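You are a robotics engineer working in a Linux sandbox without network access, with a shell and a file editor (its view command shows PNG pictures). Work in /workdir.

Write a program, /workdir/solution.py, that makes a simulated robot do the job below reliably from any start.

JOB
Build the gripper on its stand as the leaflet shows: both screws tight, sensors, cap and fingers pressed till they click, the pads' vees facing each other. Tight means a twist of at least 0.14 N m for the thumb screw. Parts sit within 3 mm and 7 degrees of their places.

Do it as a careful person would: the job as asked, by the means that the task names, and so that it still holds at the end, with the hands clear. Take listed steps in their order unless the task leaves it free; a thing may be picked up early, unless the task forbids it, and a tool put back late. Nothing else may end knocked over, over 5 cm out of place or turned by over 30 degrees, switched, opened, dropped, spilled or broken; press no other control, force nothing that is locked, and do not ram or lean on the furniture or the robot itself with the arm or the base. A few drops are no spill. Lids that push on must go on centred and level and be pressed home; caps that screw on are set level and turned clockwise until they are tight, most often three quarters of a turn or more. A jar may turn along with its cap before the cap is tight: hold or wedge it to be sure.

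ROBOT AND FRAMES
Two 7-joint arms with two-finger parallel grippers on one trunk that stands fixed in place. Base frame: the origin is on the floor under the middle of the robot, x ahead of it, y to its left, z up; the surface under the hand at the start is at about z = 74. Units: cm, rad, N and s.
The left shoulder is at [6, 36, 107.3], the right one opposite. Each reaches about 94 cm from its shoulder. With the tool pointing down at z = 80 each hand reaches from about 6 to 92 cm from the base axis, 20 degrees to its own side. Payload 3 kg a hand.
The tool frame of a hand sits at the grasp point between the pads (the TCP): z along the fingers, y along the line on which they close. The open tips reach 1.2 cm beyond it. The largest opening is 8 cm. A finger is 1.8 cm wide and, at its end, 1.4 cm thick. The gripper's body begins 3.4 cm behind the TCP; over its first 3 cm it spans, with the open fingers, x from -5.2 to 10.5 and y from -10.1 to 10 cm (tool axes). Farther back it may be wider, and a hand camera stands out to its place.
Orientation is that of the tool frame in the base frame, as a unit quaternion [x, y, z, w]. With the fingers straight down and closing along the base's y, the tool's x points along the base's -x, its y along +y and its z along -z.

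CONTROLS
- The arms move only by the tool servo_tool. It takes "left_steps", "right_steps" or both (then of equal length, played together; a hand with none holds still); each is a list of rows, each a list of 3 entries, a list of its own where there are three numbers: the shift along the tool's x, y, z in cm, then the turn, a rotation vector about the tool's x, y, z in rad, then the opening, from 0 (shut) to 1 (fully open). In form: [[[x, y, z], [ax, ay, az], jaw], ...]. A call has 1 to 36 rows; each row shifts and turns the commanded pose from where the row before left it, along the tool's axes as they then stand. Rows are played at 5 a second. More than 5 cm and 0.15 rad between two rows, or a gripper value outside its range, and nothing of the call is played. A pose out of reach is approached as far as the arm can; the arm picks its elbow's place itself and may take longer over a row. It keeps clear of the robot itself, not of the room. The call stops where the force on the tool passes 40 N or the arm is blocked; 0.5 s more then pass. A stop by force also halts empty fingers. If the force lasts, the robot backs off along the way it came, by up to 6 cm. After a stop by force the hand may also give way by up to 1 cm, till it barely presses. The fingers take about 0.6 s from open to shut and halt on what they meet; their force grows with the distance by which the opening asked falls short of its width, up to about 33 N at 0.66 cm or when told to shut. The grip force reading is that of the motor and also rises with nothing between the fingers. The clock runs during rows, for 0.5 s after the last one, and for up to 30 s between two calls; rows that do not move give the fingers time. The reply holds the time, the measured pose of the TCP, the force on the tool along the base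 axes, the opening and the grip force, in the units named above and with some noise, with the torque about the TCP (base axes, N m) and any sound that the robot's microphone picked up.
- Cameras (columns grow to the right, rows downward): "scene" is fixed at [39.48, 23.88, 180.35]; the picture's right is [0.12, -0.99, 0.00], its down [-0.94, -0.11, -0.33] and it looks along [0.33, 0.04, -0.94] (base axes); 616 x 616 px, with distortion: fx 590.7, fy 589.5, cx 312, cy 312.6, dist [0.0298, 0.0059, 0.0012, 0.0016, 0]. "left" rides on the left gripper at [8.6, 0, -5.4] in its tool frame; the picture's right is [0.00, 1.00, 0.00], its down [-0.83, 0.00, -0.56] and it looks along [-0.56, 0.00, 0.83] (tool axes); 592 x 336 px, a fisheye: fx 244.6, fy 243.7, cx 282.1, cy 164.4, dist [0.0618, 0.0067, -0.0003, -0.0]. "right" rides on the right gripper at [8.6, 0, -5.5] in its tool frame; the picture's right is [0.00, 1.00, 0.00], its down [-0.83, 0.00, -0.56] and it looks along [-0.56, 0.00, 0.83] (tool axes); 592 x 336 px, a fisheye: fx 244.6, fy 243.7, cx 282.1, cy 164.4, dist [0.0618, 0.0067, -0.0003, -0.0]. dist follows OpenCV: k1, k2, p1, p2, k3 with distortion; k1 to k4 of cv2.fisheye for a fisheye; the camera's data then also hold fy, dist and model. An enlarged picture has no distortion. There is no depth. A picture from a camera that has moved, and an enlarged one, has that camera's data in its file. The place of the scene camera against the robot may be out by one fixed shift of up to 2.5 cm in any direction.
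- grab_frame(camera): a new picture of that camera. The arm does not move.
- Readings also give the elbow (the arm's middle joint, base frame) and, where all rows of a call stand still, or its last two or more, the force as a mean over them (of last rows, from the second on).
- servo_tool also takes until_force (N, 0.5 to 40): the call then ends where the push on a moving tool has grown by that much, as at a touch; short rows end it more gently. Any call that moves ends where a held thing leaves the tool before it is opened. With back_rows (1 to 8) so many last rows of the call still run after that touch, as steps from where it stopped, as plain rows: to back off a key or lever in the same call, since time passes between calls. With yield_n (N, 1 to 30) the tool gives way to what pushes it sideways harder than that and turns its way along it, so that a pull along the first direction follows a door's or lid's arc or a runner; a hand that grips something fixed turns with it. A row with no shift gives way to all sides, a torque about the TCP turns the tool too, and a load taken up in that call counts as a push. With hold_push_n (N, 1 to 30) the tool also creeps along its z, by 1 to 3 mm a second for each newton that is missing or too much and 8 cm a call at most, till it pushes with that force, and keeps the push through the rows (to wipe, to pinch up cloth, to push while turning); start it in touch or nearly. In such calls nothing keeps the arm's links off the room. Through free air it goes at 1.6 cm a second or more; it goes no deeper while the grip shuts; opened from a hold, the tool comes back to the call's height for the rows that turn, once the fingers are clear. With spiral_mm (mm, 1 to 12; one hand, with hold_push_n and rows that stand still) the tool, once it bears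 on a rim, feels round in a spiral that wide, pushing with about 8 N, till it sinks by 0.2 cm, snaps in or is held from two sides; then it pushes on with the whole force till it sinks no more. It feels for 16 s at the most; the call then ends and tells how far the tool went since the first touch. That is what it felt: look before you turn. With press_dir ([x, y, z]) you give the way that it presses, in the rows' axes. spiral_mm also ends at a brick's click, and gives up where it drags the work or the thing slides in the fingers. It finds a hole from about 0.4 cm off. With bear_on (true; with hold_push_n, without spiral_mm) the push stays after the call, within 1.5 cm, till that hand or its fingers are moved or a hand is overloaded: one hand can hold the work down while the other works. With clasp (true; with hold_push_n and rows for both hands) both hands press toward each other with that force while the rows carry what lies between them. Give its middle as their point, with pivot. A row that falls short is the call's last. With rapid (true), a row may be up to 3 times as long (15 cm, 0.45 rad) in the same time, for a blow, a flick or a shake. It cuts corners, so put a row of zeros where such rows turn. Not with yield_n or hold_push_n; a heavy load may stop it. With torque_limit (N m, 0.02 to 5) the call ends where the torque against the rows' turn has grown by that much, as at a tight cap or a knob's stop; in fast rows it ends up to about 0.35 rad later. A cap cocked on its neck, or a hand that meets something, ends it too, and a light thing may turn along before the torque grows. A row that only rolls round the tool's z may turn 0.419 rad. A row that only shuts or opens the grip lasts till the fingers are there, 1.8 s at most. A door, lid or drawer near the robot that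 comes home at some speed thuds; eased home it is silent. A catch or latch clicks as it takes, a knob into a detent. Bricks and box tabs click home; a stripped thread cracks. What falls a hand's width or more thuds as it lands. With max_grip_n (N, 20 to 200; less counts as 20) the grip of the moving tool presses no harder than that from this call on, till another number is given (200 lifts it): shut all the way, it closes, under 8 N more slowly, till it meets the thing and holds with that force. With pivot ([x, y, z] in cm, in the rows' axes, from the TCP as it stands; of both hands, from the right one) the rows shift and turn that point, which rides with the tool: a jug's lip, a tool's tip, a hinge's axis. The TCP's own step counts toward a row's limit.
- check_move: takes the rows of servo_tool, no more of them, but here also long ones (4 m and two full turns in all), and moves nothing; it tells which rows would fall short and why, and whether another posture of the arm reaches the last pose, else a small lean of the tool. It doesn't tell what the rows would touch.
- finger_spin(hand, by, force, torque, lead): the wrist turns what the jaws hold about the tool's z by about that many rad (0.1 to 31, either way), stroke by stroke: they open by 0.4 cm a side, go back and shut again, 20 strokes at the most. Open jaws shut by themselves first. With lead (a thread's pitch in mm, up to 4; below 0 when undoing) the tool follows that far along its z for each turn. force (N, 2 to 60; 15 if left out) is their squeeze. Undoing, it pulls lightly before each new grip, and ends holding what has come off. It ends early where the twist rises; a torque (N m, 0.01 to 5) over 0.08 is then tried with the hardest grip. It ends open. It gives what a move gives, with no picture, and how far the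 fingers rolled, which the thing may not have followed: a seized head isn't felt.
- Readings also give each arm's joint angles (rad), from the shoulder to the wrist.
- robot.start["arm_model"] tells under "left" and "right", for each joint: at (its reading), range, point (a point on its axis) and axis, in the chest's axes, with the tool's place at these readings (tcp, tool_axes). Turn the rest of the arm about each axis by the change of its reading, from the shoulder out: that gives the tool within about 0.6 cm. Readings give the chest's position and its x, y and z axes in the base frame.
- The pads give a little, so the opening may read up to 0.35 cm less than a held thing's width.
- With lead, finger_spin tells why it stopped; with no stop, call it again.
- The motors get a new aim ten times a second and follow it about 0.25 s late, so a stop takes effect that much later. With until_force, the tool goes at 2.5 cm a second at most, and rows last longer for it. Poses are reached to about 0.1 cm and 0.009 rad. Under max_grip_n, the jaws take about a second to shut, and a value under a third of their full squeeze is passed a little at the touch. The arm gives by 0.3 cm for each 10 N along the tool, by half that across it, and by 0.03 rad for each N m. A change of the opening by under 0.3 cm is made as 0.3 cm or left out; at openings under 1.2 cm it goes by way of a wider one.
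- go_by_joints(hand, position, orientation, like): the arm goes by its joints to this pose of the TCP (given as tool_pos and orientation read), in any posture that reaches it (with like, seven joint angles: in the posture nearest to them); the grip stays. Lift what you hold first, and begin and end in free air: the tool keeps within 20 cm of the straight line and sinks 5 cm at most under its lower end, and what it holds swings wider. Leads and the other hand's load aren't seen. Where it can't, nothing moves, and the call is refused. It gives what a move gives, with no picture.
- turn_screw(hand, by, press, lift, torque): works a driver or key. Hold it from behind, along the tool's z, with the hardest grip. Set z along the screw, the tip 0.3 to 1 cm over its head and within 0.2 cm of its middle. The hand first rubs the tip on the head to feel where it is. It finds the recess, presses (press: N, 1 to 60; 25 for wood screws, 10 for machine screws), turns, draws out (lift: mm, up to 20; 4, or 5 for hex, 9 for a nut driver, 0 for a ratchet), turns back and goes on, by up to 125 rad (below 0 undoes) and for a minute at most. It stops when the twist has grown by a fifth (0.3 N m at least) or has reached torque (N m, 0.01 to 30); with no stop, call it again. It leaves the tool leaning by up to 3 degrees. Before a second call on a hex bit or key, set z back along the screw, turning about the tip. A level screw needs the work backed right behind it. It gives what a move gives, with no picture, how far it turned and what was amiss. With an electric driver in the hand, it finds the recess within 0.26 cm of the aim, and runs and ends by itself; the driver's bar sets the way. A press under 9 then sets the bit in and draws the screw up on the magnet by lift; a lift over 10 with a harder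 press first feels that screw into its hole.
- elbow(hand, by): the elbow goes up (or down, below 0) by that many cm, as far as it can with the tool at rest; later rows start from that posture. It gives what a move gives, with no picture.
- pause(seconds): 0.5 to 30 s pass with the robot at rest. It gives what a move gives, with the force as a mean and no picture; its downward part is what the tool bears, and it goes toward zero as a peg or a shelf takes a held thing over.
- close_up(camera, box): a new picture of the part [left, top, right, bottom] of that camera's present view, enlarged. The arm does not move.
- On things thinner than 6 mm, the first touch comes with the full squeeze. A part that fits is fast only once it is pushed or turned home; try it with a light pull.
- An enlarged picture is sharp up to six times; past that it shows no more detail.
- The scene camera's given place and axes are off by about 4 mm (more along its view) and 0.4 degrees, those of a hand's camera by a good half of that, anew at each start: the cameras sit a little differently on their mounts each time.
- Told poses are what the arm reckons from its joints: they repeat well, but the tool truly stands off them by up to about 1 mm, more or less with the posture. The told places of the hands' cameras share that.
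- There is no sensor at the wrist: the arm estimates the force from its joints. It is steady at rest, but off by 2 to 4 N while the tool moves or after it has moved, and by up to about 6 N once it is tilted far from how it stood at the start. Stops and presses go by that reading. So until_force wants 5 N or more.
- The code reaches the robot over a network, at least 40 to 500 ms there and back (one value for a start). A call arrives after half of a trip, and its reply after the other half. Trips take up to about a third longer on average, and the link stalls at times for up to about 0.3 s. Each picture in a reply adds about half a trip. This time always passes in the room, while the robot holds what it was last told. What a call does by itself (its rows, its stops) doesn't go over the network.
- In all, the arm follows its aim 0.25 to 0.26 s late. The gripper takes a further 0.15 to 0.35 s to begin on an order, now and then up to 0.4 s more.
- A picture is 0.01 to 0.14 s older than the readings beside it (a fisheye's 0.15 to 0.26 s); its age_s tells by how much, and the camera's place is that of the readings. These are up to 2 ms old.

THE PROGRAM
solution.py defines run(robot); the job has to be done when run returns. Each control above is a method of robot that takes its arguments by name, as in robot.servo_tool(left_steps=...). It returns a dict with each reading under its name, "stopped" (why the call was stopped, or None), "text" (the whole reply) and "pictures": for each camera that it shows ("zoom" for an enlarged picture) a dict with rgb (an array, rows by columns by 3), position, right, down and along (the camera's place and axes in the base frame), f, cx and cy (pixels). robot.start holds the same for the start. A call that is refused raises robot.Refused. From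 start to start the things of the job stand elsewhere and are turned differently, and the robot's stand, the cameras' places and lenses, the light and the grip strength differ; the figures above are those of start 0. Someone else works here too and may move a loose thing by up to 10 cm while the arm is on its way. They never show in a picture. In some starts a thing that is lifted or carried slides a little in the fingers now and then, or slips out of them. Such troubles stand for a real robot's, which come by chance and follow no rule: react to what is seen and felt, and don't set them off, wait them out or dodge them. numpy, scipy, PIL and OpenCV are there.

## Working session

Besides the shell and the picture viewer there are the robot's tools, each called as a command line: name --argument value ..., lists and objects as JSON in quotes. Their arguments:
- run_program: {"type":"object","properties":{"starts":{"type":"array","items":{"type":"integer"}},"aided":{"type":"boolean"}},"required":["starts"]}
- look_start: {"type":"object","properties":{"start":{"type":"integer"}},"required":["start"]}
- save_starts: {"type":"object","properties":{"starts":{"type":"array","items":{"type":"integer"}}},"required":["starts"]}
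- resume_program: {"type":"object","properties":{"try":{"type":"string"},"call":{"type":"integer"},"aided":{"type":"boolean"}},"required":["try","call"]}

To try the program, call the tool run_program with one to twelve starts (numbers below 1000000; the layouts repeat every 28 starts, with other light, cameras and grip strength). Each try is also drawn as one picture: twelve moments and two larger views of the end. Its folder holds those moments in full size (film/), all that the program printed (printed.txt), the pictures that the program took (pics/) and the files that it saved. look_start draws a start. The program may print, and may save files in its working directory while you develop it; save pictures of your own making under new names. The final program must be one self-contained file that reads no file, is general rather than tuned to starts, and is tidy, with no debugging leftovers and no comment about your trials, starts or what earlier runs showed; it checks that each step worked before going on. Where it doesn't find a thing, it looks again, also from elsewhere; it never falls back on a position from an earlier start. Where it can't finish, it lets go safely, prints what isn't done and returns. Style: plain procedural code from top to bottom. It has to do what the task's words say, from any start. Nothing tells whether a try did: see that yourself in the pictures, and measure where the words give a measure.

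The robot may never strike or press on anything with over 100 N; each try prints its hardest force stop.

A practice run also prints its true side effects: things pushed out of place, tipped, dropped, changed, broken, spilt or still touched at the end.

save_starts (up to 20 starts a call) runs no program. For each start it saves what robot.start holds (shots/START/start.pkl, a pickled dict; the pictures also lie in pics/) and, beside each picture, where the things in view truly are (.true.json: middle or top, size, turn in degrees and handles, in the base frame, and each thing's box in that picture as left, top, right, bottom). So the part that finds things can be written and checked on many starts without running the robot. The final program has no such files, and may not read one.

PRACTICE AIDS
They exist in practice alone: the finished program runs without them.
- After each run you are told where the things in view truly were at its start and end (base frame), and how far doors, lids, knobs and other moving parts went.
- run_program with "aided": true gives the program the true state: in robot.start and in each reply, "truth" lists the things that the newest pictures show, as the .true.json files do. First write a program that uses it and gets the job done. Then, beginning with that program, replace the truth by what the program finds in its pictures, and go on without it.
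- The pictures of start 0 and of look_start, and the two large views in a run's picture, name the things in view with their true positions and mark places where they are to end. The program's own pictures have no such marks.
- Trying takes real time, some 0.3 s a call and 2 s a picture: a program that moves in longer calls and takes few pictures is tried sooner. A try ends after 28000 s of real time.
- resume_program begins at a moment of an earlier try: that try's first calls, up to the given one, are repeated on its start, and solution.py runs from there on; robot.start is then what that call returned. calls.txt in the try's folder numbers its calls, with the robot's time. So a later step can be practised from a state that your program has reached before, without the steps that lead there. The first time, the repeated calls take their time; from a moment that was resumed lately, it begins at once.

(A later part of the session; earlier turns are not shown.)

```bash
cd /workdir; cat src/10_geom.py src/20_parts.py
```

```text
import re
from functools import lru_cache

import cv2
import numpy as np
from scipy import ndimage
from scipy.spatial import cKDTree
from scipy.spatial.transform import Rotation

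# ------------------------------------------------------------------ frames
# Poses are 4x4 matrices, lengths are in cm.

X, Y, Z = np.eye(3)
inv = np.linalg.inv


def frame(pos=(0, 0, 0), rot=None):
    pose = np.eye(4)
    pose[:3, 3] = pos
    if rot is not None:
        pose[:3, :3] = rot
    return pose


def shift(x=0.0, y=0.0, z=0.0):
    return frame((x, y, z))


def turn(axis, degrees):
    return frame(rot=Rotation.from_rotvec(np.radians(degrees) * np.asarray(axis, float)).as_matrix())


def twist(values):
    """Pose from a shift and a rotation vector."""
    return frame(values[:3], cv2.Rodrigues(np.array(values[3:6], float))[0])


def rotvec(pose):
    return Rotation.from_matrix(pose[:3, :3]).as_rotvec()


def apply(pose, points):
    return np.asarray(points, float) @ pose[:3, :3].T + pose[:3, 3]


def unit(v):
    return v / np.maximum(np.linalg.norm(v, axis=-1, keepdims=True), 1e-9)


def angle_between(a, b):
    return np.degrees(np.arccos(np.clip(unit(a) @ unit(b), -1, 1)))


def heading(v):
    return np.degrees(np.arctan2(v[1], v[0]))


def wrap(degrees):
    return (degrees + 180) % 360 - 180


def ramp(values, low, high):
    return np.clip((values - low) / (high - low), 0, 1)


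def about(point, motion):
    """The same motion, centred on a point."""
    return frame(point) @ motion @ frame(-np.asarray(point))


def raised(pose, height):
    return shift(z=height) @ pose


def lean(pose):
    """Degrees by which the fingers of a hand point away from straight down."""
    return angle_between(pose[:3, 2], -Z)


# ------------------------------------------------------------------ shapes
# A shape is a set of convex solids, with points sampled along its edges and over its faces.


def rect(dx, dy, z, x=0.0, y=0.0):
    return np.array([[x + sx * dx / 2, y + sy * dy / 2, z] for sx, sy in ((-1, -1), (1, -1), (1, 1), (-1, 1))])


def circle(radius, z, x=0.0, y=0.0):
    a = np.linspace(0, 2 * np.pi, 36, endpoint=False)
    return np.c_[x + radius * np.cos(a), y + radius * np.sin(a), np.full(36, z)]


def box(colour, dx, dy, z0, z1, x=0.0, y=0.0):
    return colour, [rect(dx, dy, z0, x, y), rect(dx, dy, z1, x, y)]


def rod(colour, radius, z0, z1, below=0.0, above=0.0, x=0.0, y=0.0):
    """Cylinder with optional chamfers."""
    profile = [(radius - below, z0)] * bool(below) + [(radius, z0 + below), (radius, z1 - above)]
    profile += [(radius - above, z1)] * bool(above)
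    return colour, [circle(r, z, x, y) for r, z in profile]


def edge_samples(a, b, left, right, step):
    """Rows of point, tangent, the normals of the two faces that meet there and the length (in steps) it stands for."""
    n = int(np.ceil(np.linalg.norm(b - a) / step))
    s = (np.arange(n)[:, None] + 0.5) / n
    return np.c_[a + s * (b - a), np.tile(np.r_[unit(b - a), left, right, np.linalg.norm(b - a) / n / step], (n, 1))]


def inside(planes, points, margin=0.0):
    return (points @ planes[:, :3].T - planes[:, 3] < margin).all(1)


def skin_samples(rings, step):
    """Points all over the faces of a convex solid."""
    rings = rings[:, ::3] if rings.shape[1] > 12 else rings
    count = int(np.linalg.norm(rings - np.roll(rings, 1, 1), axis=2).max() / step) + 1
    rings = np.concatenate([rings + (np.roll(rings, -1, 1) - rings) * k / count for k in range(count)], 1)
    rings = [rings[0] * 0 + rings[0].mean(0), *rings, rings[-1] * 0 + rings[-1].mean(0)]
    points = np.vstack([np.linspace(a, b, int(np.linalg.norm(b - a, axis=1).max() / step) + 2).reshape(-1, 3)
                        for a, b in zip(rings, rings[1:])])
    points = points[np.argsort(-np.linalg.norm(points - points.mean(0), axis=1))]
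    return points[np.unique(np.round(points / step), axis=0, return_index=True)[1]]


def make_shape(lofts, rims=(), step=0.137):
    """lofts: (colour, rings from the bottom up); rims: (outline, normal) of holes and marks on a face."""
    solids, edges = [], []
    for colour, rings in lofts:
        rings = np.array(rings, float)
        levels, n = rings.shape[:2]
        sides = unit(np.cross(np.roll(rings, -1, 1)[:-1] - rings[:-1], rings[1:] - rings[:-1]))
        normals = np.concatenate([np.tile(-Z, (1, n, 1)), sides, np.tile(Z, (1, n, 1))])
        planes = np.c_[sides.reshape(-1, 3), (sides * rings[:-1]).sum(2).ravel()]
        planes = np.vstack([planes, np.r_[-Z, -rings[0, 0, 2]], np.r_[Z, rings[-1, 0, 2]]])
        solids.append({"colour": colour, "planes": planes, "corners": rings.reshape(-1, 3),
                       "skin": skin_samples(rings, 2.5 * step)})
        for k in range(levels):
            for i in range(n):
                edges.append(edge_samples(rings[k, i], rings[k, (i + 1) % n], normals[k, i], normals[k + 1, i], step))
                if k + 1 < levels:
                    edges.append(edge_samples(rings[k, i], rings[k + 1, i], sides[k, i - 1], sides[k, i], step))
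    edges = np.vstack(edges)
    seam = np.zeros(len(edges), bool)
    for solid in solids:
        p, a, b = edges[:, :3], 0.02 * edges[:, 6:9], 0.02 * edges[:, 9:12]
        across = inside(solid["planes"], p + a - b, -0.005) | inside(solid["planes"], p - a + b, -0.005)
        seam |= across & ~inside(solid["planes"], p + a + b)
    edges = edges[~seam]
    sharp = (edges[:, 6:9] * edges[:, 9:12]).sum(1) < 0.9
    marks = [edge_samples(a, b, normal, normal, step) for rim, normal in rims for a, b in zip(rim, np.roll(rim, -1, 0))]
    drawn = np.arange(len(edges) + sum(map(len, marks))) >= len(edges)
    edges = np.vstack([edges] + marks)
    corners = np.vstack([solid["corners"] for solid in solids])
    middle = (corners.min(0) + corners.max(0)) / 2
    return {"solids": solids, "edges": edges, "sharp": np.r_[sharp, drawn[drawn]], "drawn": drawn,
            "corners": corners, "skin": np.vstack([solid["skin"] for solid in solids]), "middle": middle,
            "size": np.ptp(corners, axis=0), "radius": np.linalg.norm(corners - middle, axis=1).max()}


def line_shape(lines, normal, count):
    """A shape of bare lines that are seen from the side of the normal."""
    edges = np.vstack([edge_samples(a, b, normal, normal, np.linalg.norm(b - a) / (count - 0.1)) for a, b in lines])
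    return {"solids": [], "edges": edges, "sharp": np.ones(len(edges), bool), "drawn": np.zeros(len(edges), bool),
            "middle": np.zeros(3), "radius": 0}


def ray_entry(planes, eye, points, shrink=0.0):
    """Share of the way from eye to each point at which a convex solid is entered (inf if it is missed)."""
    slope = (points - eye) @ planes[:, :3].T
    room = planes[:, 3] - shrink - planes[:, :3] @ eye
    with np.errstate(divide="ignore", invalid="ignore"):
        t = room / slope
    enter = np.where(slope < 0, t, -np.inf).max(1)
    leave = np.where(slope >= 0, t, np.inf).min(1)
    return np.where((enter < leave) & (leave > 0), enter, np.inf)


def hidden(shape, pose, eye, points):
    """Which points (base frame) the shape hides from the eye."""
    result = np.zeros(len(points), bool)
    middle, rays = apply(pose, shape["middle"]) - eye, unit(points - eye)
    near = np.linalg.norm(np.cross(rays, middle), axis=1) < shape["radius"]
    if near.any():
        back = inv(pose)
        for solid in shape["solids"]:
            result[near] |= ray_entry(solid["planes"], apply(back, eye), apply(back, points[near]), 0.02) < 1
    return result


def visible_edges(shape, pose, eye, others=()):
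    """Indices of the edge samples seen from eye, and which of them lie on an outline."""
    edges = shape["edges"]
    view = unit(apply(inv(pose), eye) - edges[:, :3])
    a, b = (view * edges[:, 6:9]).sum(1), (view * edges[:, 9:12]).sum(1)
    outline = (a > 0) != (b > 0)
    index = np.nonzero(outline | (shape["sharp"] & (np.minimum(a, b) > 0.12)))[0]
    for other, place in [(shape, pose), *others]:
        index = index[~hidden(other, place, eye, apply(pose, edges[index, :3]))]
    return index, outline[index]


# ------------------------------------------------------------------ pictures
# A view holds a picture without distortion: pose (of the camera), f, centre and rgb.


def project(view, points):
    local = apply(inv(view["pose"]), points)
    return view["f"] * local[..., :2] / np.maximum(local[..., 2:], 1e-3) + view["centre"]


def back_project(view, pixels, height):
    pixels = np.asarray(pixels, float)
    rays = np.concatenate([(pixels - view["centre"]) / view["f"], np.ones(pixels.shape[:-1] + (1,))], -1)
    rays, eye = rays @ view["pose"][:3, :3].T, view["pose"][:3, 3]
    return eye + rays * (height - eye[2]) / np.minimum(rays[..., 2:], -1e-3)


def sample(image, pixels):
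    pixels = np.asarray(pixels, np.float32)
    return cv2.remap(image, pixels[..., 0], pixels[..., 1], cv2.INTER_LINEAR, borderMode=cv2.BORDER_REPLICATE)


def in_picture(view, pixels, border=3):
    height, width = view["rgb"].shape[:2]
    return ((pixels > border) & (pixels < [width - 1 - border, height - 1 - border])).all(-1)


def make_view(picture):
    axes = np.c_[picture["right"], picture["down"], picture["along"]]
    rgb = np.asarray(picture["rgb"], np.float32)
    return {"pose": frame(picture["position"], Rotation.from_matrix(axes).as_matrix()), "f": picture["f"],
            "centre": np.array([picture["cx"], picture["cy"]]) - 0.5, "rgb": rgb,
            "tone": cv2.GaussianBlur(np.sqrt(rgb + 4) * 16, (0, 0), 0.9)}


def match_edges(view, shape, pose, reach, others=()):
    """For each visible edge sample, the best edge of the picture within reach (pixels) across it."""
    index, outline = visible_edges(shape, pose, view["pose"][:3, 3], others)
    pixels, along = edge_pixels(view, shape["edges"][index], pose)
    keep = in_picture(view, pixels, reach / 2 + 3)
    index, outline, pixels, along = index[keep], outline[keep], pixels[keep], along[keep]
    across = np.c_[-along[:, 1], along[:, 0]]
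    match = {"index": index, "across": across, "found": pixels, "weights": np.zeros(len(index))}
    if not len(index):
        return match
    steps = np.arange(-np.ceil(reach) - 2, np.ceil(reach) + 3)
    line = pixels[:, None] + steps[None, :, None] * across[:, None]
    strips = [sample(view["tone"], line + s * along[:, None]) for s in (-2.0, 0.0, 2.0)]
    profile = sum(strips) / 3
    slope = np.linalg.norm(profile[:, 2:] - profile[:, :-2], axis=2) / 2
    lengthwise = np.linalg.norm(strips[2] - strips[0], axis=2)[:, 2:-2] / 4
    before, peak, after, steps = slope[:, :-2], slope[:, 1:-1], slope[:, 2:], steps[2:-2]
    clear = np.maximum(peak - 1.5 * lengthwise, 0) * ((peak >= before) & (peak > after))
    best = np.argmax(np.sqrt(np.minimum(clear, 20)) * np.exp(-0.7 * (steps / reach) ** 2), 1)
    before, peak, after, clear = (a[np.arange(len(best)), best] for a in (before, peak, after, clear))
    offset = steps[best] + np.clip(0.5 * (after - before) / np.maximum(2 * peak - before - after, 1e-6), -0.5, 0.5)
    weights = ramp(clear, 0.8, 5.8) * np.where(outline, 1.0, 0.6) * shape["edges"][index, 12]
    match.update(found=pixels + offset[:, None] * across, weights=weights)
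    return match


def edge_errors(view, shape, pose, match):
    pixels = project(view, apply(pose, shape["edges"][match["index"], :3]))
    return ((pixels - match["found"]) * match["across"]).sum(1)


def robust_solve(errors, weights, values, prior, scale, rounds=5):
    """Gauss-Newton steps on errors(values) in pixels, with outliers faded and a prior spread round zero."""
    base = errors(values)
    slopes = np.stack([(errors(values + 1e-5 * e) - base) / 1e-5 for e in np.eye(len(values))], 1)
    step = np.zeros(len(values))
    for k in range(rounds):
        w = weights / (1 + ((base + slopes @ step) / (scale * (1 + 2 * 0.4 ** k))) ** 2) ** 2 / (4 + scale ** 2)
        step = -np.linalg.solve(slopes.T @ (slopes * w[:, None]) + np.diag(prior ** -2.0),
                                slopes.T @ (w * base) + values / prior ** 2)
    return values + step


def edge_support(view, shape, pose, others=(), blur=1.0):
    """Share of the shape's edges that the picture bears out (its holes count extra), and how many are in view."""
    index, outline = visible_edges(shape, pose, view["pose"][:3, 3], others)
    pixels, along = edge_pixels(view, shape["edges"][index], pose)
    weights = np.where(outline, 1.0, 0.5) * shape["edges"][index, 12] * in_picture(view, pixels)
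    if not weights.any():
        return 0.0, 0.0
    agree = agreement(sample(edge_flow(view, blur), pixels[None]), along)[0]
    return np.clip(agree, -0.3, 1) * (1 + 0.5 * shape["drawn"][index]) @ weights / weights.sum(), weights.sum()


def edge_pixels(view, edges, pose):
    pixels = project(view, apply(pose, edges[:, :3]))
    return pixels, unit(project(view, apply(pose, edges[:, :3] + 0.01 * edges[:, 3:6])) - pixels)


def agreement(flow, along):
    return flow[..., 0] * (along[:, 1] ** 2 - along[:, 0] ** 2) - flow[..., 1] * 2 * along[:, 0] * along[:, 1]


def fit_pose(views, shape, pose, spread, reaches, others=(), axes=None):
    """Lay a shape's edges on the pictures; spread tells how far it may shift (cm) and turn (rad) along the axes."""
    pivot = frame(apply(pose, shape["middle"]), axes)
    local, values = inv(pivot) @ pose, np.zeros(6)
    for reach in reaches:
        matches = [match_edges(view, shape, pivot @ twist(values) @ local, reach, view["hand"] + list(others))
                   for view in views]

        def errors(v):
            moved = pivot @ twist(v) @ local
            return np.concatenate([edge_errors(view, shape, moved, m) for view, m in zip(views, matches)])

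        weights = np.concatenate([m["weights"] for m in matches])
        values = robust_solve(errors, weights, values, np.array(spread, float), reach / 3)
    return pivot @ twist(values) @ local


def slide_search(view, flow, shape, pose, offsets):
    """How well the edges of a flow picture follow the shape's, for each of the shifts (base frame)."""
    index, outline = visible_edges(shape, pose, view["pose"][:3, 3])
    stride = len(index) // 130 + 1
    edges, weights = shape["edges"][index[::stride]], (np.where(outline, 1.0, 0.5) * shape["edges"][index, 12])[::stride]
    if not len(edges):
        return np.zeros(len(offsets))
    back = inv(view["pose"])
    local = apply(back @ pose, edges[:, :3]).astype(np.float32) + (offsets @ back[:3, :3].T).astype(np.float32)[:, None]
    depth = np.maximum(local[..., 2], 1e-3) / np.float32(view["f"])
    columns, rows = (local[..., k] / depth + np.float32(view["centre"][k]) for k in (0, 1))
    found = cv2.remap(flow, columns, rows, cv2.INTER_LINEAR)
    return agreement(found, edge_pixels(view, edges, pose)[1].astype(np.float32)) @ weights / weights.sum()


def edge_flow(view, blur):
    """Edge direction at each pixel as a vector at twice the gradient's angle, of length 1 on a clear edge."""
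    if ("flow", blur) not in view:
        dx, dy = (cv2.Sobel(view["tone"], cv2.CV_32F, a, 1 - a) / 8 for a in (1, 0))
        flow = cv2.GaussianBlur(np.dstack([(dx * dx - dy * dy).sum(2), 2 * (dx * dy).sum(2)]), (0, 0), blur)
        view["flow", blur] = flow / (np.linalg.norm(flow, axis=2, keepdims=True) + 12 / blur)
    return view["flow", blur]


def grid(*axes):
    return np.stack(np.meshgrid(*axes, indexing="ij"), -1).reshape(-1, len(axes)).astype(float)


# ------------------------------------------------------------------ the parts
# Each has its origin in the middle of its foot, and z up as it sits in the gripper.

CORNERS = [(sx * 4.2, sy * 2.05) for sx in (-1, 1) for sy in (-1, 1)]
SHAPES = {
    "stand": make_shape([box("orange", 12.98, 7.57, 0, 3.0)]
                        + [rod("metal", 0.4, 3.0, 3.9, above=0.12, x=x) for x in (-3, 3)]
                        + [box("orange", 2.2, 2.4, 0, 0.3, x) for x in (-7.6, 7.6)], step=0.237),
    "rack": make_shape([box("black", 25, 3.2, 0, 2.6)] + [box("black", 2.2, 2.4, 0, 0.3, x) for x in (-13.6, 13.6)],
                       step=0.237),
    "rest": make_shape([box("black", 0.8, 4.35, 0, 1.1, x) for x in (-1.15, 1.15)]
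                       + [box("black", 2.2, 2.4, 0, 0.3, x) for x in (-2.65, 2.65)]),
    "leaflet": make_shape([("white", [rect(42.5, 24, 0, y=12), rect(42.5, 0.4, 26.3, y=15.4)])], step=0.437),
    "housing": make_shape([box("grey", 11, 5.6, 0, 3.4)]
                          + [box("grey", 11, 1.5, 3.4, 4.8, y=y) for y in (-2.05, 2.05)]
                          + [box("grey", 0.5, 2.6, 3.4, 4.8, x=x) for x in (-5.25, 5.25)],
                          [(circle(0.43, 4.8, x, y), Z) for x, y in CORNERS], 0.187),
    "piston": make_shape([rod("metal", 1.0, 0, 0.8), rod("metal", 0.5, 0.8, 3.58, above=0.1)]),
    "bush": make_shape([rod("brass", 1.18, 0, 1.0)], [(circle(0.63, 1.0), Z), (circle(0.63, 0), -Z)]),
    "wedge": make_shape([("red", [rect(3.2, 2.4, 0), rect(2.0, 2.4, 1.3)])], [(circle(0.53, 1.3), Z)]),
    "jaw": make_shape([("black", [rect(3.03, 2.46, 0, -0.385), rect(3.66, 2.46, 1.35, -0.07)]),
                       box("black", 1.45, 1.41, 1.35, 2.05), box("metal", 1.0, 1.0, 2.05, 3.3)]),
    "cover": make_shape([box("metal", 11, 5.6, 0, 0.5)],
                        [(rim, normal) for z, normal in ((0.5, Z), (0, -Z))
                         for rim in [circle(0.48, z, x, y) for x, y in CORNERS]
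                         + [circle(0.56, z), rect(2.25, 1.7, z, -2.8), rect(2.25, 1.7, z, 2.8)]], 0.187),
    "screw": make_shape([rod("metal", 0.39, 0, 1.2, below=0.1), rod("metal", 0.66, 1.2, 2.75),
                         rod("metal", 0.91, 2.75, 3.9)]),
    "cap": make_shape([rod("green", 0.54, 0, 0.4), rod("green", 0.8, 0.4, 1.58, above=0.1)]),
    "sensor": make_shape([rod("metal", 0.4, 0, 2.02, below=0.1), rod("yellow", 0.64, 2.02, 3.8, above=0.1)]),
    "finger": make_shape([box("blue", 1.98, 1.98, 0, 1.82), ("blue", [rect(1.89, 1.89, 1.82), rect(1.58, 1.58, 4.6)]),
                          box("blue", 0.87, 0.87, 4.6, 5.9)], [(rect(1.1, 1.1, 0), -Z)]),
    "pad": make_shape([("coral", [[[-0.8, 0, z], [0.64, 0, z], [1.24, 1.1, z], [-0.8, 1.1, z]] for z in (0, 1.78)]),
                       ("coral", [[[-0.8, -1.1, z], [1.24, -1.1, z], [0.64, 0, z], [-0.8, 0, z]] for z in (0, 1.78)])],
                      [(rect(0.98, 0.98, 0), -Z)]),
}

# How often a shape repeats itself in a turn about its z, and the ways in which it can lie (the usual one first).
REPEATS = {"stand": 2, "rack": 2, "rest": 2, "leaflet": 1, "housing": 2, "piston": 24, "bush": 24, "wedge": 2, "jaw": 1,
           "cover": 2, "screw": 24, "cap": 24, "sensor": 24, "finger": 4, "pad": 1}
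LIES = {"housing": [(X, 0), (X, 90), (X, 180), (Y, 90)], "piston": [(X, 0), (Y, 100.5)], "bush": [(X, 0), (Y, 90)],
        "wedge": [(X, 0), (X, 90), (X, 180), (Y, 115)],
        "jaw": [(X, 0), (X, 90), (X, -90), (Y, -90), (Y, 65), (Y, 123), (Y, -126)],
        "screw": [(Y, 80), (Y, 180)], "cap": [(X, 0), (Y, 90), (Y, 180)], "sensor": [(Y, 90), (Y, 180)],
        "finger": [(Y, 93), (X, 0)], "pad": [(X, 0), (X, 90), (X, -90), (Y, 90), (Y, -90), (X, 180)]}

# Parts that look much the same when turned over about this axis.
TWINS = {"jaw": Z, "pad": X}
JAW_PLACE = 2.82
# The steps of the leaflet: the kind of part, what it goes into, and its seat in the frame of that.
STEPS = {"housing": ("housing", "stand", shift(z=3)), "piston": ("piston", "housing", shift(z=1.0)),
         "bush": ("bush", "piston", shift(z=1.4)), "wedge": ("wedge", "piston", shift(z=2.4)),
         "first jaw": ("jaw", "housing", shift(-JAW_PLACE, 0, 3.4)),
         "second jaw": ("jaw", "housing", shift(JAW_PLACE, 0, 3.4) @ turn(Z, 180)),
         "cover": ("cover", "housing", shift(z=4.8)),
         "first screw": ("screw", "cover", shift(-4.2, -2.05, -0.7)),
         "second screw": ("screw", "cover", shift(4.2, 2.05, -0.7)), "cap": ("cap", "cover", shift(z=0.1)),
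         "first sensor": ("sensor", "cover", shift(-4.2, 2.05, -1.52)),
         "second sensor": ("sensor", "cover", shift(4.2, -2.05, -1.52)),
         "first finger": ("finger", "first jaw", shift(z=2.05)), "second finger": ("finger", "second jaw", shift(z=2.05)),
         "first pad": ("pad", "first finger", shift(z=4.6)), "second pad": ("pad", "second finger", shift(z=4.6))}
# How far above its place a part may stand before it is pressed or screwed home.
RISES = {"screw": (0.7, 0.35, 0), "cap": (0.2, 0), "sensor": (0.2, 0), "finger": (0.1,)}


@lru_cache(None)
def spins(kind):
    return [turn(Z, 360 * k / REPEATS[kind]) for k in range(REPEATS[kind])]


def lowest(kind, pose):
    return apply(pose, SHAPES[kind]["corners"])[:, 2].min()


def lying(kind, way):
    """Pose of a part at rest on the plane z = 0, with its middle over the origin."""
    pose = turn(*way)
    middle = apply(pose, SHAPES[kind]["middle"])
    return shift(-middle[0], -middle[1], -lowest(kind, pose)) @ pose


def middle_of(thing):
    return apply(thing["pose"], thing["shape"]["middle"])
```

```bash
cd /workdir; cat src/30_motion.py src/40_camera.py
```

```text
# ------------------------------------------------------------------ the arms

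HANDS = ("left", "right")
SIDE = {"left": 1, "right": -1}
DOWN = frame(rot=np.diag([-1.0, 1.0, -1.0]))
UPPER_ARM, FOREARM, WRIST_OFFSET, HAND_LENGTH = 32.66, 39.28, 8.8, 21.04
PLAIN_POSTURE = [-0.2, -0.3, -0.1, 2.6, 0.0, 0.9, -0.3]
TIP = 1.2  # the fingertips lie this far beyond the TCP
TABLE = 74.0
world = {"things": [], "built": {}, "fast": set(), "step": None, "busy": "left", "bad holds": [], "bad spots": [],
         "mirages": [], "surveys": 0}
arms = {hand: {"held": None, "tangled": False} for hand in HANDS}


class Setback(Exception):
    """A step did not work out."""


def call(name, **arguments):
    """Use a control and keep the readings that it gives. A click tells that the part being mounted is home."""
    try:
        reply = getattr(world["robot"], name)(**arguments)
    except world["robot"].Refused as refusal:
        raise Setback("%s was refused (%s)" % (name, refusal))
    keep_readings(reply)
    if re.search("^heard.*(snap|click)", reply["text"], re.MULTILINE):
        world["fast"].add(world["step"])
    return reply


def keep_readings(reply):
    for hand, arm in arms.items():
        if hand + "_tool_pos" in reply:
            arm["pose"] = frame(reply[hand + "_tool_pos"], Rotation.from_quat(reply[hand + "_orientation"]).as_matrix())
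            arm["force"] = np.array(reply[hand + "_ft_force"])
            arm["width"] = reply[hand + "_gripper_width"]
            arm["joints"] = np.array(reply[hand + "_joint angles"])


def tool_pose(pos, yaw, pitch=0.0):
    """Fingers down; at yaw 0 the camera is on the robot's side, and a positive pitch raises it."""
    return frame(pos) @ turn(Z, yaw) @ DOWN @ turn(Y, pitch)


def posture(hand, pose):
    """Wrist, last joint's angle (degrees) and a measure of ease (below 0: not to be used) with the elbow up."""
    shoulder, axis = arms[hand]["shoulder"], pose[:3, 2]
    flange = pose[:3, 3] - HAND_LENGTH * axis
    outward = forearm = unit((flange - shoulder) * [1, 1, 0])
    for _ in range(3):
        out = unit(forearm - forearm @ axis * axis)
        wrist = flange - WRIST_OFFSET * out
        span = np.linalg.norm(wrist - shoulder)
        ahead = (wrist - shoulder) / span
        dip = np.arccos(min((FOREARM ** 2 + span ** 2 - UPPER_ARM ** 2) / (2 * FOREARM * span), 1)) + 0.21
        forearm = np.cos(dip) * ahead + np.sin(dip) * unit(ahead * ahead[2] - Z)
    last = wrap(SIDE[hand] * np.degrees(np.arctan2(-out @ pose[:3, 1], -out @ pose[:3, 0])) + 45) - 45
    ease = min((UPPER_ARM + FOREARM - 0.25 - span) / 2, (span - 25) / 5, (last + 200) / 12, (110 - last) / 12,
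               (angle_between(forearm, axis) - 16) / 14, (78 - angle_between(out, outward)) / 12)
    return wrist, last, ease


@lru_cache(None)
def hand_shape(width, whole=True):
    """The hand in its tool frame, with room to spare round all but the fingers; or only what its camera sees."""
    lofts = []
    for s in (-1, 1):
        lofts.append(box("black", 1.76, 1.43, -0.55, TIP, y=s * (width / 2 + 0.715)))
        lofts.append(("grey", [rect(2.1, 1.2, -2.1, y=s * (width / 2 + 2.0)),
                               rect(1.8, 0.8, -0.55, y=s * (width / 2 + 1.2))]))
        lofts.append(box("grey", 2.1, 2.3, -3.4, -2.1, y=s * (width / 2 + 1.55)))
    if whole:
        lofts += [("grey", [rect(5.4, 21.2, -6), rect(4.2, 21.0, -3.1)]), box("grey", 6.4, 21.2, -11, -6),
                  box("black", 3.5, 4.0, -11, -5.1, x=-3.85), box("black", 5.2, 4.2, -9, -3.9, x=9.1),
                  box("black", 8.0, 4.2, -11, -6.5, x=6), box("grey", 11, 11, -27, -10.4)]
    else:
        lofts.append(box("grey", 3.2, 21, -8, -3.4))
    shape = make_shape(lofts, step=5)
    shape["planes"] = np.array([solid["planes"] for solid in shape["solids"]])
    return shape


def obstacles(without=()):
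    """Points all over the things on the table."""
    return np.vstack([np.zeros((1, 3))] + [apply(thing["pose"], thing["shape"]["skin"]) for thing in world["things"]
                                           if not any(thing is other for other in without)])


def clearance(hand, pose, width, points, load=None, floor=None):
    """Least gap (up to 3 cm) from the hand, and from a load (shape, pose in the tool frame), to points and table."""
    shape, wrist = hand_shape(round(width, 1)), posture(hand, pose)[0]
    gaps = [3.0, apply(pose, shape["corners"])[:, 2].min() - (floor or TABLE), wrist[2] - 8 - TABLE,
            np.sqrt(((points - wrist) ** 2).sum(1).min()) - 8]
    local = apply(inv(pose), points)
    local = local[(np.abs(local - shape["middle"]) < shape["size"] / 2 + 3).all(1)]
    if len(local):
        planes = shape["planes"].reshape(-1, 4)
        gaps.append((planes[:, :3] @ local.T - planes[:, 3:]).reshape(-1, 6, len(local)).max(1).min())
    if load:
        part, place = load[0], pose @ load[1]
        gaps.append((np.abs(apply(inv(place), points) - part["middle"]) - part["size"] / 2).max(1).min())
        gaps.append(apply(place, part["corners"])[:, 2].min() - TABLE)
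    return min(gaps)


def rows_through(start, poses, opening, step=4.0, swing=0.14):
    rows = []
    for goal in poses:
        change = rotvec(inv(start) @ goal)
        way = goal[:3, 3] - start[:3, 3]
        n = int(max(1, np.ceil(np.linalg.norm(way) / step), np.ceil(np.linalg.norm(change) / swing)))
        for k in range(n):
            axes = start[:3, :3] @ Rotation.from_rotvec(change * k / n).as_matrix()
            rows.append([(axes.T @ way / n).tolist(), (change / n).tolist(), float(np.clip(opening / 8, 0, 1))])
        start = goal
    return rows


def move(hand, poses, opening=None, step=4.0, rest=0, **options):
    """Move through the poses; returns the last reply."""
    arm = arms[hand]
    if opening is not None:
        arm["opening"] = opening
    rows = rows_through(arm["aim"], poses + poses[-1:] * rest, arm["opening"], step)
    for k in range(0, len(rows), 36):
        reply = call("servo_tool", **{hand + "_steps": rows[k:k + 36]}, **options)
        if reply["stopped"]:
            break
    off = inv(poses[-1]) @ arm["pose"]
    arrived = np.linalg.norm(off[:3, 3]) < 0.6 and np.linalg.norm(rotvec(off)) < 0.05
    arm["aim"] = poses[-1] if arrived and not reply["stopped"] and "hold_push_n" not in options else arm["pose"]
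    if arm["held"] and (arm["width"] < arm["held_width"] / 2 or "left the tool" in (reply["stopped"] or "")):
        thing, arm["held"] = arm["held"], None
        forget(thing)
        raise Setback("the %s slipped out of the fingers" % thing["kind"])
    return reply


def grip(hand, opening, rest=0, **options):
    return move(hand, [arms[hand]["aim"]], opening, rest=rest, **options)


def coordinates(hand, pose, last):
    """Position, tilt vector and yaw of a pose, the yaw unwound to suit the last joint's angle."""
    tilt = unit(np.cross(-Z, pose[:3, 2])) * np.radians(lean(pose))
    yaw = heading(-Rotation.from_rotvec(-tilt).apply(pose[:3, 0]))
    expected = SIDE[hand] * last + heading(pose[:3, 3] - arms[hand]["shoulder"])
    return np.r_[pose[:3, 3], tilt[:2], expected + wrap(yaw - expected)]


def path_through(stations):
    poses = []
    for a, b in zip(stations, stations[1:]):
        swing = np.linalg.norm(b[3:5] - a[3:5]) + np.radians(abs(b[5] - a[5]))
        count = int(np.ceil(max(np.linalg.norm(b[:3] - a[:3]) / 3.5, swing / 0.13) - 1e-3))
        for c in np.linspace(a, b, count + 1)[1:]:
            poses.append(twist(np.r_[c[:5], 0]) @ tool_pose((0, 0, 0), c[5]))
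    return poses


def routes(shoulder, start, end, edge):
    """Up, across and down: the lowest ways first, then upright and nearer to the robot, then detours at random.
    The higher they go, the further they keep behind the x of the edge."""
    chance = np.random.default_rng(0)
    for k, (back, height) in enumerate([(0, 0), (0, 8), (0, 12), (0, 16), (8, 12), (8, 20), (0, 22), (18, 20)] * 25):
        tops = [np.r_[c[:2], max(c[2], TABLE + height), c[3:]] for c in (start, end)]
        turns = [np.r_[c[:3] - back * unit((c[:3] - shoulder) * [1, 1, 0]), 0, 0, c[5]] for c in tops] * bool(back)
        if k > 7:
            turns = [c + chance.normal([0, 0, 3, 0, 0, 0], [5, 5, 3, 0.25, 0.25, 20]) for c in turns or tops]
        between = [np.r_[max(c[0], edge + min(c[2] - TABLE + 4, 15)), c[1:]] for c in [tops[0], *turns, tops[1]]]
        yield [start, *between, end]


def find_path(hand, goal, width):
    """A free way to the goal; it may only be tight near its ends. A part is kept off the table's edge if that can be."""
    arm = arms[hand]
    held = arm["held"]
    points, load = obstacles([held]), held and (held["shape"], arm["in_hand"])
    start = coordinates(hand, arm["aim"], np.degrees(arm["joints"][6]))
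    end = coordinates(hand, goal, posture(hand, goal)[1])
    ends = [(pose[:3, 3], clearance(hand, pose, width, points, load) - 0.1) for pose in (arm["aim"], goal)]
    least_ease = min(0, posture(hand, arm["aim"])[2], posture(hand, goal)[2])

    def need(pose):
        return min(1.2, *[gap + 0.5 * max(np.linalg.norm(pose[:3, 3] - place) - 5, 0) for place, gap in ends])

    for slack, edge in ([(0.1, world["front"]), (0.1, world["front"] - 6)] if held else []) + [(0.1, 0), (0.6, 0)]:
        for stations in routes(arm["shoulder"], start, end, edge):
            poses = path_through(stations)
            if all(posture(hand, pose)[2] > least_ease - slack for pose in poses) and all(
                    clearance(hand, pose, width, points, load) > need(pose) for pose in poses):
                return poses + [goal]
    raise Setback("no free way for the %s hand" % hand)


def travel(hand, goal, opening=None):
    """Go to a pose through free air."""
    arm = arms[hand]
    if np.abs(goal - arm["aim"]).max() < 1e-6 and opening in (None, arm["opening"]):
        return
    width = arm["width"] if opening is None else max(opening, arm["width"])
    reply = move(hand, find_path(hand, goal, width), opening, 2.0 if arm["held"] else 4.0, rest=1)
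    if not reply["stopped"] and arm["aim"] is not goal and np.linalg.norm(arm["pose"][:3, 3] - goal[:3, 3]) < 3:
        reply = move(hand, [goal], rest=2)
    if arm["aim"] is not goal:
        arm["tangled"] = not reply["stopped"]
        raise Setback("the %s hand %s" % (hand, "met something" if reply["stopped"] else "fell short"))


def tangled(hand):
    return arms[hand]["tangled"] or np.abs(arms[hand]["joints"][[0, 2]]).max() > 1.6


def park(hand):
    """Bring the hand to its side, and a tangled arm into a plain posture by its joints."""
    arm = arms[hand]
    place = tool_pose(arm["shoulder"] * [1, 1, 0] + [38, SIDE[hand] * 14, TABLE + 28], 0)
    if np.linalg.norm(arm["pose"][:3, 3] - place[:3, 3]) > 2:
        try:
            travel(hand, place)
        except Setback:
            move(hand, [raised(arm["aim"], max(TABLE + 26 - arm["aim"][2, 3], 1))], step=1, until_force=10)
            if arm["pose"][2, 3] < TABLE + 20:
                raise
            arm["tangled"] = True
    if tangled(hand):
        dbg("untangle", hand, np.degrees(arm["joints"]).round())  #dbg
        call("go_by_joints", hand=hand, position=place[:3, 3].tolist(), like=PLAIN_POSTURE,
             orientation=Rotation.from_matrix(place[:3, :3]).as_quat().tolist())
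        arm.update(aim=arm["pose"], tangled=False)


def take_turn(hand):
    """Get the other hand out of the way."""
    park(HANDS[1 - HANDS.index(hand)])
    if tangled(hand):
        park(hand)
    world["busy"] = hand


# ------------------------------------------------------------------ the hand cameras

CAMERA = frame((8.6, 0, -5.45), np.array([[0, -0.829, -0.559], [1, 0, 0], [0, -0.559, 0.829]]))
FINGER_LINES = np.array([
    [[0.88, 0.94, -0.42], [0.88, 0.93, 0.73]], [[0.88, 1.42, -0.42], [0.88, 1.42, 0.73]],
    [[0.7, 0.25, 1.14], [0.7, 1.3, 1.14]], [[-0.88, 0.15, -0.52], [-0.88, 0.75, -0.52]],
    [[0.91, 1.57, -0.62], [0.98, 2.4, -1.97]], [[-0.88, 0.81, -0.62], [-1.04, 1.52, -1.77]],
    [[-0.7, 0.84, -0.52], [0.6, 0.84, -0.52]], [[0.88, 1.0, -0.52], [0.88, 1.35, -0.52]],
    [[0.88, 0.15, -0.52], [0.88, 0.8, -0.52]]])
BODY_LINE = np.array([[1.42, -3.0, -3.4], [1.42, 3.0, -3.4]])


def picture(hand, box):
    """An enlarged view, with the camera's place corrected."""
    arm = arms[hand]
    view = make_view(call("close_up", camera=hand, box=[int(v) for v in box])["pictures"]["zoom"])
    view["pose"] = view["pose"] @ arm["mount"]
    view["hand"] = [(hand_shape(round(arm["width"], 1), False), arm["pose"])]
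    view["camera"], view["table"] = hand, arm.get("table")
    return view


def picture_of(hand, point, radius):
    """An enlarged view of a ball round a point."""
    lens = arms[hand]["lens"]
    ray = apply(inv(arms[hand]["pose"] @ CAMERA), point)
    off = np.arctan2(np.hypot(ray[0], ray[1]), ray[2])
    middle = np.array([lens["cx"], lens["cy"]]) + lens["f"] * off * (1 + 0.06 * off ** 2) * unit(ray[:2])
    limits = np.array(lens["rgb"].shape[1::-1])
    half = np.clip(lens["f"] * np.arctan(radius / np.linalg.norm(ray)), 50, limits[1] / 2)
    middle = np.clip(middle, half, limits - half)
    return picture(hand, np.r_[middle - half, middle + half])


def finger_marks(width):
    lines = [line * [1, s, 1] + [0, s * width / 2, 0] for line in FINGER_LINES for s in (-1, 1)]
    return line_shape(lines + [BODY_LINE], X, 12)


def calibrate(hand):
    """Find how the camera really sits on its mount from where it sees the fingers."""
    arm = arms[hand]
    arm["mount"], shots = np.eye(4), []
    for width, boxes in ((2, [(205, 185, 355, 335)]), (8, [(105, 205, 235, 335), (335, 205, 465, 335)])):
        grip(hand, width, rest=3)
        for box in boxes:
            view = picture(hand, box)
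            shots.append((dict(view, pose=inv(arm["pose"]) @ view["pose"]), finger_marks(width)))
    told, still = shots[0][0]["pose"], np.eye(4)
    offsets = grid(np.arange(-0.7, 0.71, 0.05), np.arange(-0.7, 0.71, 0.05), np.arange(-1.4, 1.41, 0.1))
    scores = sum(slide_search(view, edge_flow(view, 3), marks, still, -offsets @ told[:3, :3].T)
                 for view, marks in shots)
    values = np.r_[offsets[np.argmax(scores)], 0, 0, 0]

    def seen(v):
        return [(dict(view, pose=told @ twist(v)), marks, still) for view, marks in shots]

    for reach in (8, 6, 4, 3, 3):
        matches = [match_edges(*shot, reach) for shot in seen(values)]
        values = robust_solve(lambda v: np.concatenate([edge_errors(*s, m) for s, m in zip(seen(v), matches)]),
                              np.concatenate([m["weights"] for m in matches]), values,
                              np.array([0.2, 0.2, 0.4, 0.003, 0.003, 0.003]), reach / 3)
    arm["mount"] = twist(values)
    return np.mean([edge_support(*shot)[0] for shot in seen(values)])


def viewpoint(hand, point, distance, yaw, pitch):
    """Pose from which the point lies in the middle of the picture's part that the fingers leave free."""
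    pose = tool_pose((0, 0, 0), yaw, pitch)
    return frame(point - apply(pose @ CAMERA, distance * np.array([0, -0.2, 0.98]))) @ pose
```

```bash
cd /workdir; cat src/50_find.py
```

```text
# ------------------------------------------------------------------ finding things

HUES = {"orange": (-55, 14), "coral": (-29, 14), "red": (-5, 12), "brass": (-76, 16), "yellow": (-80, 16),
        "green": (-143, 30), "blue": (123, 30)}
MAIN_COLOUR = {"stand": "orange", "rack": "black", "rest": "black", "bush": "brass", "wedge": "red", "jaw": "black",
               "cap": "green", "sensor": "yellow", "finger": "blue", "pad": "coral"}


def table_colour(view):
    """The commonest colour of the view, which is the table's in a view from high above."""
    return np.median(view["rgb"][100:-100:4, 100:-100:4].reshape(-1, 3), 0)


def colour_map(view, colour):
    """How well each pixel suits the colour, from 0 to 1."""
    if colour not in view:
        log = np.log((cv2.GaussianBlur(view["rgb"], (0, 0), 1.0) + 8) / (view["table"] + 8)).astype(np.float32)
        red, blue, light = log[..., 0] - log[..., 1] + 0.04, log[..., 2] - log[..., 1] - 0.11, log.mean(2)
        strength = np.hypot(red, blue)
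        if colour in HUES:
            hue, room = HUES[colour]
            off = np.abs(wrap(np.degrees(np.arctan2(blue, red)) - hue))
            view[colour] = ramp(strength, 0.25, 0.45) * ramp(off, 1.5 * room, 0.75 * room)
        elif colour == "black":
            view[colour] = ramp(strength, 0.5, 0.3) * ramp(light, -0.3, -0.8)
        else:
            view[colour] = ramp(strength, 0.45, 0.25) * ramp(light, -1.7, -1.2)
    return view[colour]


def placed(things):
    return [(thing["shape"], thing["pose"]) for thing in things]


def uncovered(view, others, border=3):
    """1 where neither the hand nor a known thing is in the picture."""
    mask = np.ones(view["rgb"].shape[:2], np.float32)
    for shape, pose in view["hand"] + others:
        for solid in shape["solids"]:
            corners = apply(pose, solid["corners"])
            if apply(inv(view["pose"]), corners)[:, 2].min() > 1:
                cv2.fillConvexPoly(mask, cv2.convexHull(np.round(project(view, corners)).astype(np.int32)), 0)
    return cv2.erode(mask, np.ones((2 * border + 1,) * 2))


def colour_support(view, shape, pose, others):
    """Share of the shape's visible bulk that has the right colour."""
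    suits, counts = [], []
    for solid in shape["solids"]:
        stride = len(solid["skin"]) // 60 + 1
        points = apply(pose, solid["skin"][::stride])
        pixels = project(view, points + 0.15 * (points.mean(0) - points))
        seen = in_picture(view, pixels)
        for other in others + [(dict(shape, solids=[s for s in shape["solids"] if s is not solid]), pose)]:
            seen &= ~hidden(*other, view["pose"][:3, 3], points)
        if seen.any():
            suits.append(sample(colour_map(view, solid["colour"]), pixels[None, seen]).mean())
            counts.append(seen.sum() * stride)
    return np.average(suits, weights=counts) if suits else 0.0


def likeness(views, shape, pose, others):
    """How well the pictures bear out a shape at a pose, by its edges and its colours (0 to 1)."""
    total = weight = 0
    for view in views:
        hiding = view["hand"] + others
        own = fit_pose([view], shape, pose, (0.1, 0.1, 0.01, 0.001, 0.001, 0.003), (4, 3), others)
        support, length = edge_support(view, shape, own, hiding)
        total += length * support * np.sqrt(colour_support(view, shape, own, hiding))
        weight += length
    return total / max(weight, 0.3 * edge_length(views[0], shape, pose))


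def edge_length(view, shape, pose):
    return shape["edges"][visible_edges(shape, pose, view["pose"][:3, 3])[0], 12].sum()


def best_find(view, shape, finds):
    """Of several (likeness, pose) for one thing, the one that explains the most of the picture."""
    return max(finds, key=lambda find: (find[0] - 0.25) * np.sqrt(edge_length(view, shape, find[1])))


def scale_at(view, point):
    """Pixels per cm."""
    return view["f"] / max(apply(inv(view["pose"]), point)[2], 1)


def views_of(views, point, border=10):
    """The views that show the point, the one that has it nearest to its middle first."""
    showing = [view for view in views if in_picture(view, project(view, point), border)]
    return sorted(showing, key=lambda view: np.linalg.norm(project(view, point) - len(view["rgb"]) / 2))


def likely_spots(kind, views, area, count):
    """Places within the area (low corner, high corner) where the pictures hint at a thing of this kind."""
    shape, colour = SHAPES[kind], MAIN_COLOUR.get(kind)
    xs, ys = (np.arange(low, high, 0.4) for low, high in zip(*area))
    points = np.c_[grid(xs, ys), np.full(len(xs) * len(ys), TABLE + min(shape["size"]) * 0.7)]
    hints, seen = np.zeros((2, len(xs), len(ys)))
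    for view in views:
        hint = colour_map(view, colour or "metal") * view["open"]
        if not colour:
            hint = hint * np.linalg.norm(edge_flow(view, 1.0), axis=2)
        pixels = project(view, points).reshape(len(xs), len(ys), 2)
        hints += sample(cv2.blur(hint.astype(np.float32), (5, 5)), pixels) * in_picture(view, pixels)
        seen += in_picture(view, pixels)
    spread = min(shape["radius"], 4) / 0.4
    hints = ndimage.gaussian_filter(hints / np.maximum(seen, 1), 0.5 * spread)
    spots = []
    floor = 0.15 * hints.max() + 1e-3
    while len(spots) < count and hints.max() > floor:
        i, j = np.unravel_index(np.argmax(hints), hints.shape)
        spots.append(np.array([xs[i], ys[j], TABLE]))
        hints[np.hypot(xs[:, None] - xs[i], ys - ys[j]) < max(shape["radius"] * 0.8, 2.2)] = 0
    return spots


def pose_guesses(kind, views, spot, ways):
    """Poses round a spot, for each way of lying and each turn the best one, with their scores."""
    shape, guesses = SHAPES[kind], []
    step = 0.12 + 0.025 * shape["radius"]
    reach = np.arange(-9, 10) * step if shape["radius"] < 3 else np.arange(-15, 16) * step
    offsets = grid(reach, reach, [0])
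    views = views_of(views, spot)[:2]
    flows = [edge_flow(view, min(round(0.6 * step * scale_at(view, spot) + 0.5), 6)) * view["open"][..., None]
             for view in views]
    for way in ways if views else []:
        span = 360 / REPEATS[kind] if way[1] % 180 == 0 else 360
        for yaw in np.arange(0, span, np.degrees(2.2 * step / shape["radius"])):
            pose = frame(spot) @ turn(Z, yaw) @ lying(kind, way)
            scores = np.mean([slide_search(view, flow, shape, pose, offsets) for view, flow in zip(views, flows)], 0)
            guesses.append((scores.max(), frame(offsets[np.argmax(scores)]) @ pose))
    return sorted(guesses, key=lambda guess: -guess[0])


ON_TABLE = (0.5, 0.5, 0.05, 0.01, 0.01, 0.2)
PROPPED = (0.5, 0.5, 0.5, 0.15, 0.15, 0.2)


def overlap(shape, pose, others, margin):
    """Share of a shape's skin that lies within the margin of the other things."""
    points = apply(pose, shape["skin"][::3])
    return np.any([np.zeros(len(points), bool)] + [inside(solid["planes"], apply(inv(place), points), margin)
                                                   for other, place in others for solid in other["solids"]], 0).mean()


def at_rest(kind, pose):
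    """The pose in which a part lies flat on the table, if there is one close to this; else None."""
    shape, up = SHAPES[kind], pose[2, :3]
    ups = [(turn(*way) @ spin)[2, :3] for way in LIES.get(kind, [(X, 0)]) for spin in spins(kind)]
    nearest = pose[:3, :3] @ max(ups, key=lambda other: other @ up)
    level = about(apply(pose, shape["middle"]), twist(np.r_[0, 0, 0, np.cross(nearest, Z)])) @ pose
    height = lowest(kind, level) - TABLE
    return raised(level, -height) if angle_between(nearest, Z) < 4 and abs(height) < 0.5 else None


def settle(kind, views, pose, others):
    """Fit a guess to the pictures: flat on the table, or else propped up on something. Gives likeness and pose."""
    shape, level = SHAPES[kind], at_rest(kind, pose)
    middle = apply(pose, shape["middle"])
    views = views_of(views, middle, -5 * shape["radius"])[:3]
    if not views:
        return 0, pose
    others = [(s, p) for s, p in others if np.linalg.norm(apply(p, s["middle"]) - middle) < s["radius"] + 14]
    first = max((0.25 + 0.04 * shape["radius"]) * scale_at(views[0], middle), 4)
    reaches = (first, 0.6 * first + 1, 0.3 * first + 2, 3)
    fits, starts = [fit_pose(views, shape, pose if level is None else level, ON_TABLE, reaches, others)], []
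    if kind in TWINS:
        twin = fits[0] @ about(shape["middle"], turn(TWINS[kind], 180))
        fits = sorted(fits + [fit_pose(views, shape, twin, ON_TABLE, reaches, others)], key=lambda fit: -fit[2, 2])
    if kind == "cover":
        starts = [raised(pose, 1) @ turn(Y, tilt) for tilt in (-10, 0, 10)]
    elif kind in LIES and overlap(shape, fits[0], others, 0.2):
        starts = fits[:1]
    for start in starts:
        propped = fit_pose(views, shape, start, PROPPED, reaches[:1] + reaches, others)
        level = at_rest(kind, propped)
        fits.append(propped if level is None else fit_pose(views, shape, level, ON_TABLE, reaches[2:], others))
    finds = [(likeness(views, shape, fit, others) - 0.03 * (abs(fit[2, 2] - fits[0][2, 2]) > 1e-3), fit) for fit in fits
             if lowest(kind, fit) > TABLE - 0.3 and overlap(shape, fit, others, -0.2) < 0.25]
    return max(finds, key=lambda find: find[0], default=(0, pose))


def search(kind, views, others, area, ways, spots=8):
    """Likenesses and poses of what could be a thing of this kind, the best first."""
    shape = SHAPES[kind]
    for view in views:
        view["open"] = uncovered(view, others)
    guesses = [pose_guesses(kind, views, spot, ways) for spot in likely_spots(kind, views, area, spots)]
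    guesses = sorted([group for group in guesses if group], key=lambda group: -group[0][0])
    finds = []
    for group in guesses:
        known = any(score > 0.5 and np.linalg.norm(apply(pose - group[0][1], shape["middle"])) < 1 for score, pose in finds)
        if group[0][0] > 0.55 * guesses[0][0][0] and not known:
            fits = [settle(kind, views, pose, others) for _, pose in group[:2 + len(ways)]]
            finds.append(best_find(views[0], shape, fits))
    mirages = [place for other, place in world["mirages"] if other == kind]
    finds = [(score - 0.1 * sum(np.linalg.norm(apply(pose, shape["middle"]) - place) < 1.5 for place in mirages), pose)
             for score, pose in finds]
    return sorted(finds, key=lambda find: -find[0])


def find_leaflet(views, stand):
    """The leaflet stands somewhere behind the stand and faces the robot."""
    face = SHAPES["leaflet"]["corners"][[0, 1, 5, 4]]
    shape, guesses = line_shape(zip(face, np.roll(face, -1, 0)), Z - Y, 40), []
    flows = [edge_flow(view, 2) * uncovered(view, [])[..., None] for view in views]
    offsets = grid(np.arange(-12, 12, 0.5), np.arange(-30, 30, 0.7), [0])
    for yaw in np.arange(-126, -54, 1.5):
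        pose = frame(stand[:3, 3] + 18 * X) @ turn(Z, yaw)
        scores = sum(slide_search(view, flow, shape, pose, offsets) for view, flow in zip(views, flows))
        guesses.append((scores.max(), frame(offsets[np.argmax(scores)]) @ pose))
    return fit_pose(views, shape, max(guesses, key=lambda guess: guess[0])[1], (2, 2, 0.05, 0.01, 0.01, 0.1), (8, 5, 3))


def find_front_edge(views):
    """The x of the table's near edge."""
    line, xs = line_shape([np.array([[0, -25, 0], [0, 35, 0]])], Z, 120), np.arange(40, 62, 0.1)
    scores = sum(slide_search(view, edge_flow(view, 1.5), line, shift(50, 0, TABLE), grid(xs - 50, [0], [0]))
                 for view in views)
    return xs[np.argmax(scores)]


COUNTS = {"finger": 2, "wedge": 1, "pad": 2, "sensor": 2, "bush": 1, "housing": 1, "cover": 1, "rest": 1, "jaw": 2,
          "screw": 2, "piston": 1, "cap": 1}


def sure(kind):
    """The likeness above which a find is believed."""
    return {"stand": 0.5, "rack": 0.35, "housing": 0.55, "cover": 0.55, "screw": 0.36, "piston": 0.5}.get(kind, 0.45)


def add_thing(kind, pose, loose=True):
    thing = {"kind": kind, "shape": SHAPES[kind], "pose": pose, "loose": loose, "moved": False}
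    world["things"].append(thing)
    return thing


def forget(thing):
    world["things"] = [other for other in world["things"] if other is not thing]
    world["built"] = {step: other for step, other in world["built"].items() if other is not thing}


def things_of(kind):
    return [thing for thing in world["things"] if thing["kind"] == kind]


def discover(kind, views, area, count, ways=1):
    """Add up to count things of a kind that are not known yet; gives those that it found."""
    found, shape = [], SHAPES[kind]
    for score, pose in search(kind, views, placed(world["things"]), area, LIES.get(kind, [(X, 0)])[:ways]):
        if len(found) < count and score > sure(kind) and overlap(shape, pose, placed(found), 0) < 0.1:
            found.append(add_thing(kind, pose, kind in HOLDS))
    return found


def find_cap(views, rack):
    """The cap stands in one of the rack's holes."""
    shape, others = SHAPES["cap"], placed([rack])
    poses = [rack["pose"] @ shift(x, 0, 2.2) for x in (-10, -5, 0, 5, 10)]
    finds = [(likeness(views_of(views, pose[:3, 3])[:2], shape, pose, others), pose)
             for pose in poses if views_of(views, pose[:3, 3])]
    score, pose = max(finds, key=lambda find: find[0], default=(0, None))
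    if score > 0.3:
        add_thing("cap", pose)


def find_missing(views, area, ways=1):
    """Look in the pictures for the things not known yet, lying in one of their first so many ways."""
    area = np.maximum(area[0], world["area"][0]), np.minimum(area[1], world["area"][1])
    if not things_of("rack"):
        discover("rack", views, area, 1)
    if things_of("rack") and not things_of("cap"):
        find_cap(views, things_of("rack")[0])
    for kind, count in COUNTS.items():
        if len(things_of(kind)) < count:
            discover(kind, views, area, count - len(things_of(kind)), ways)
```

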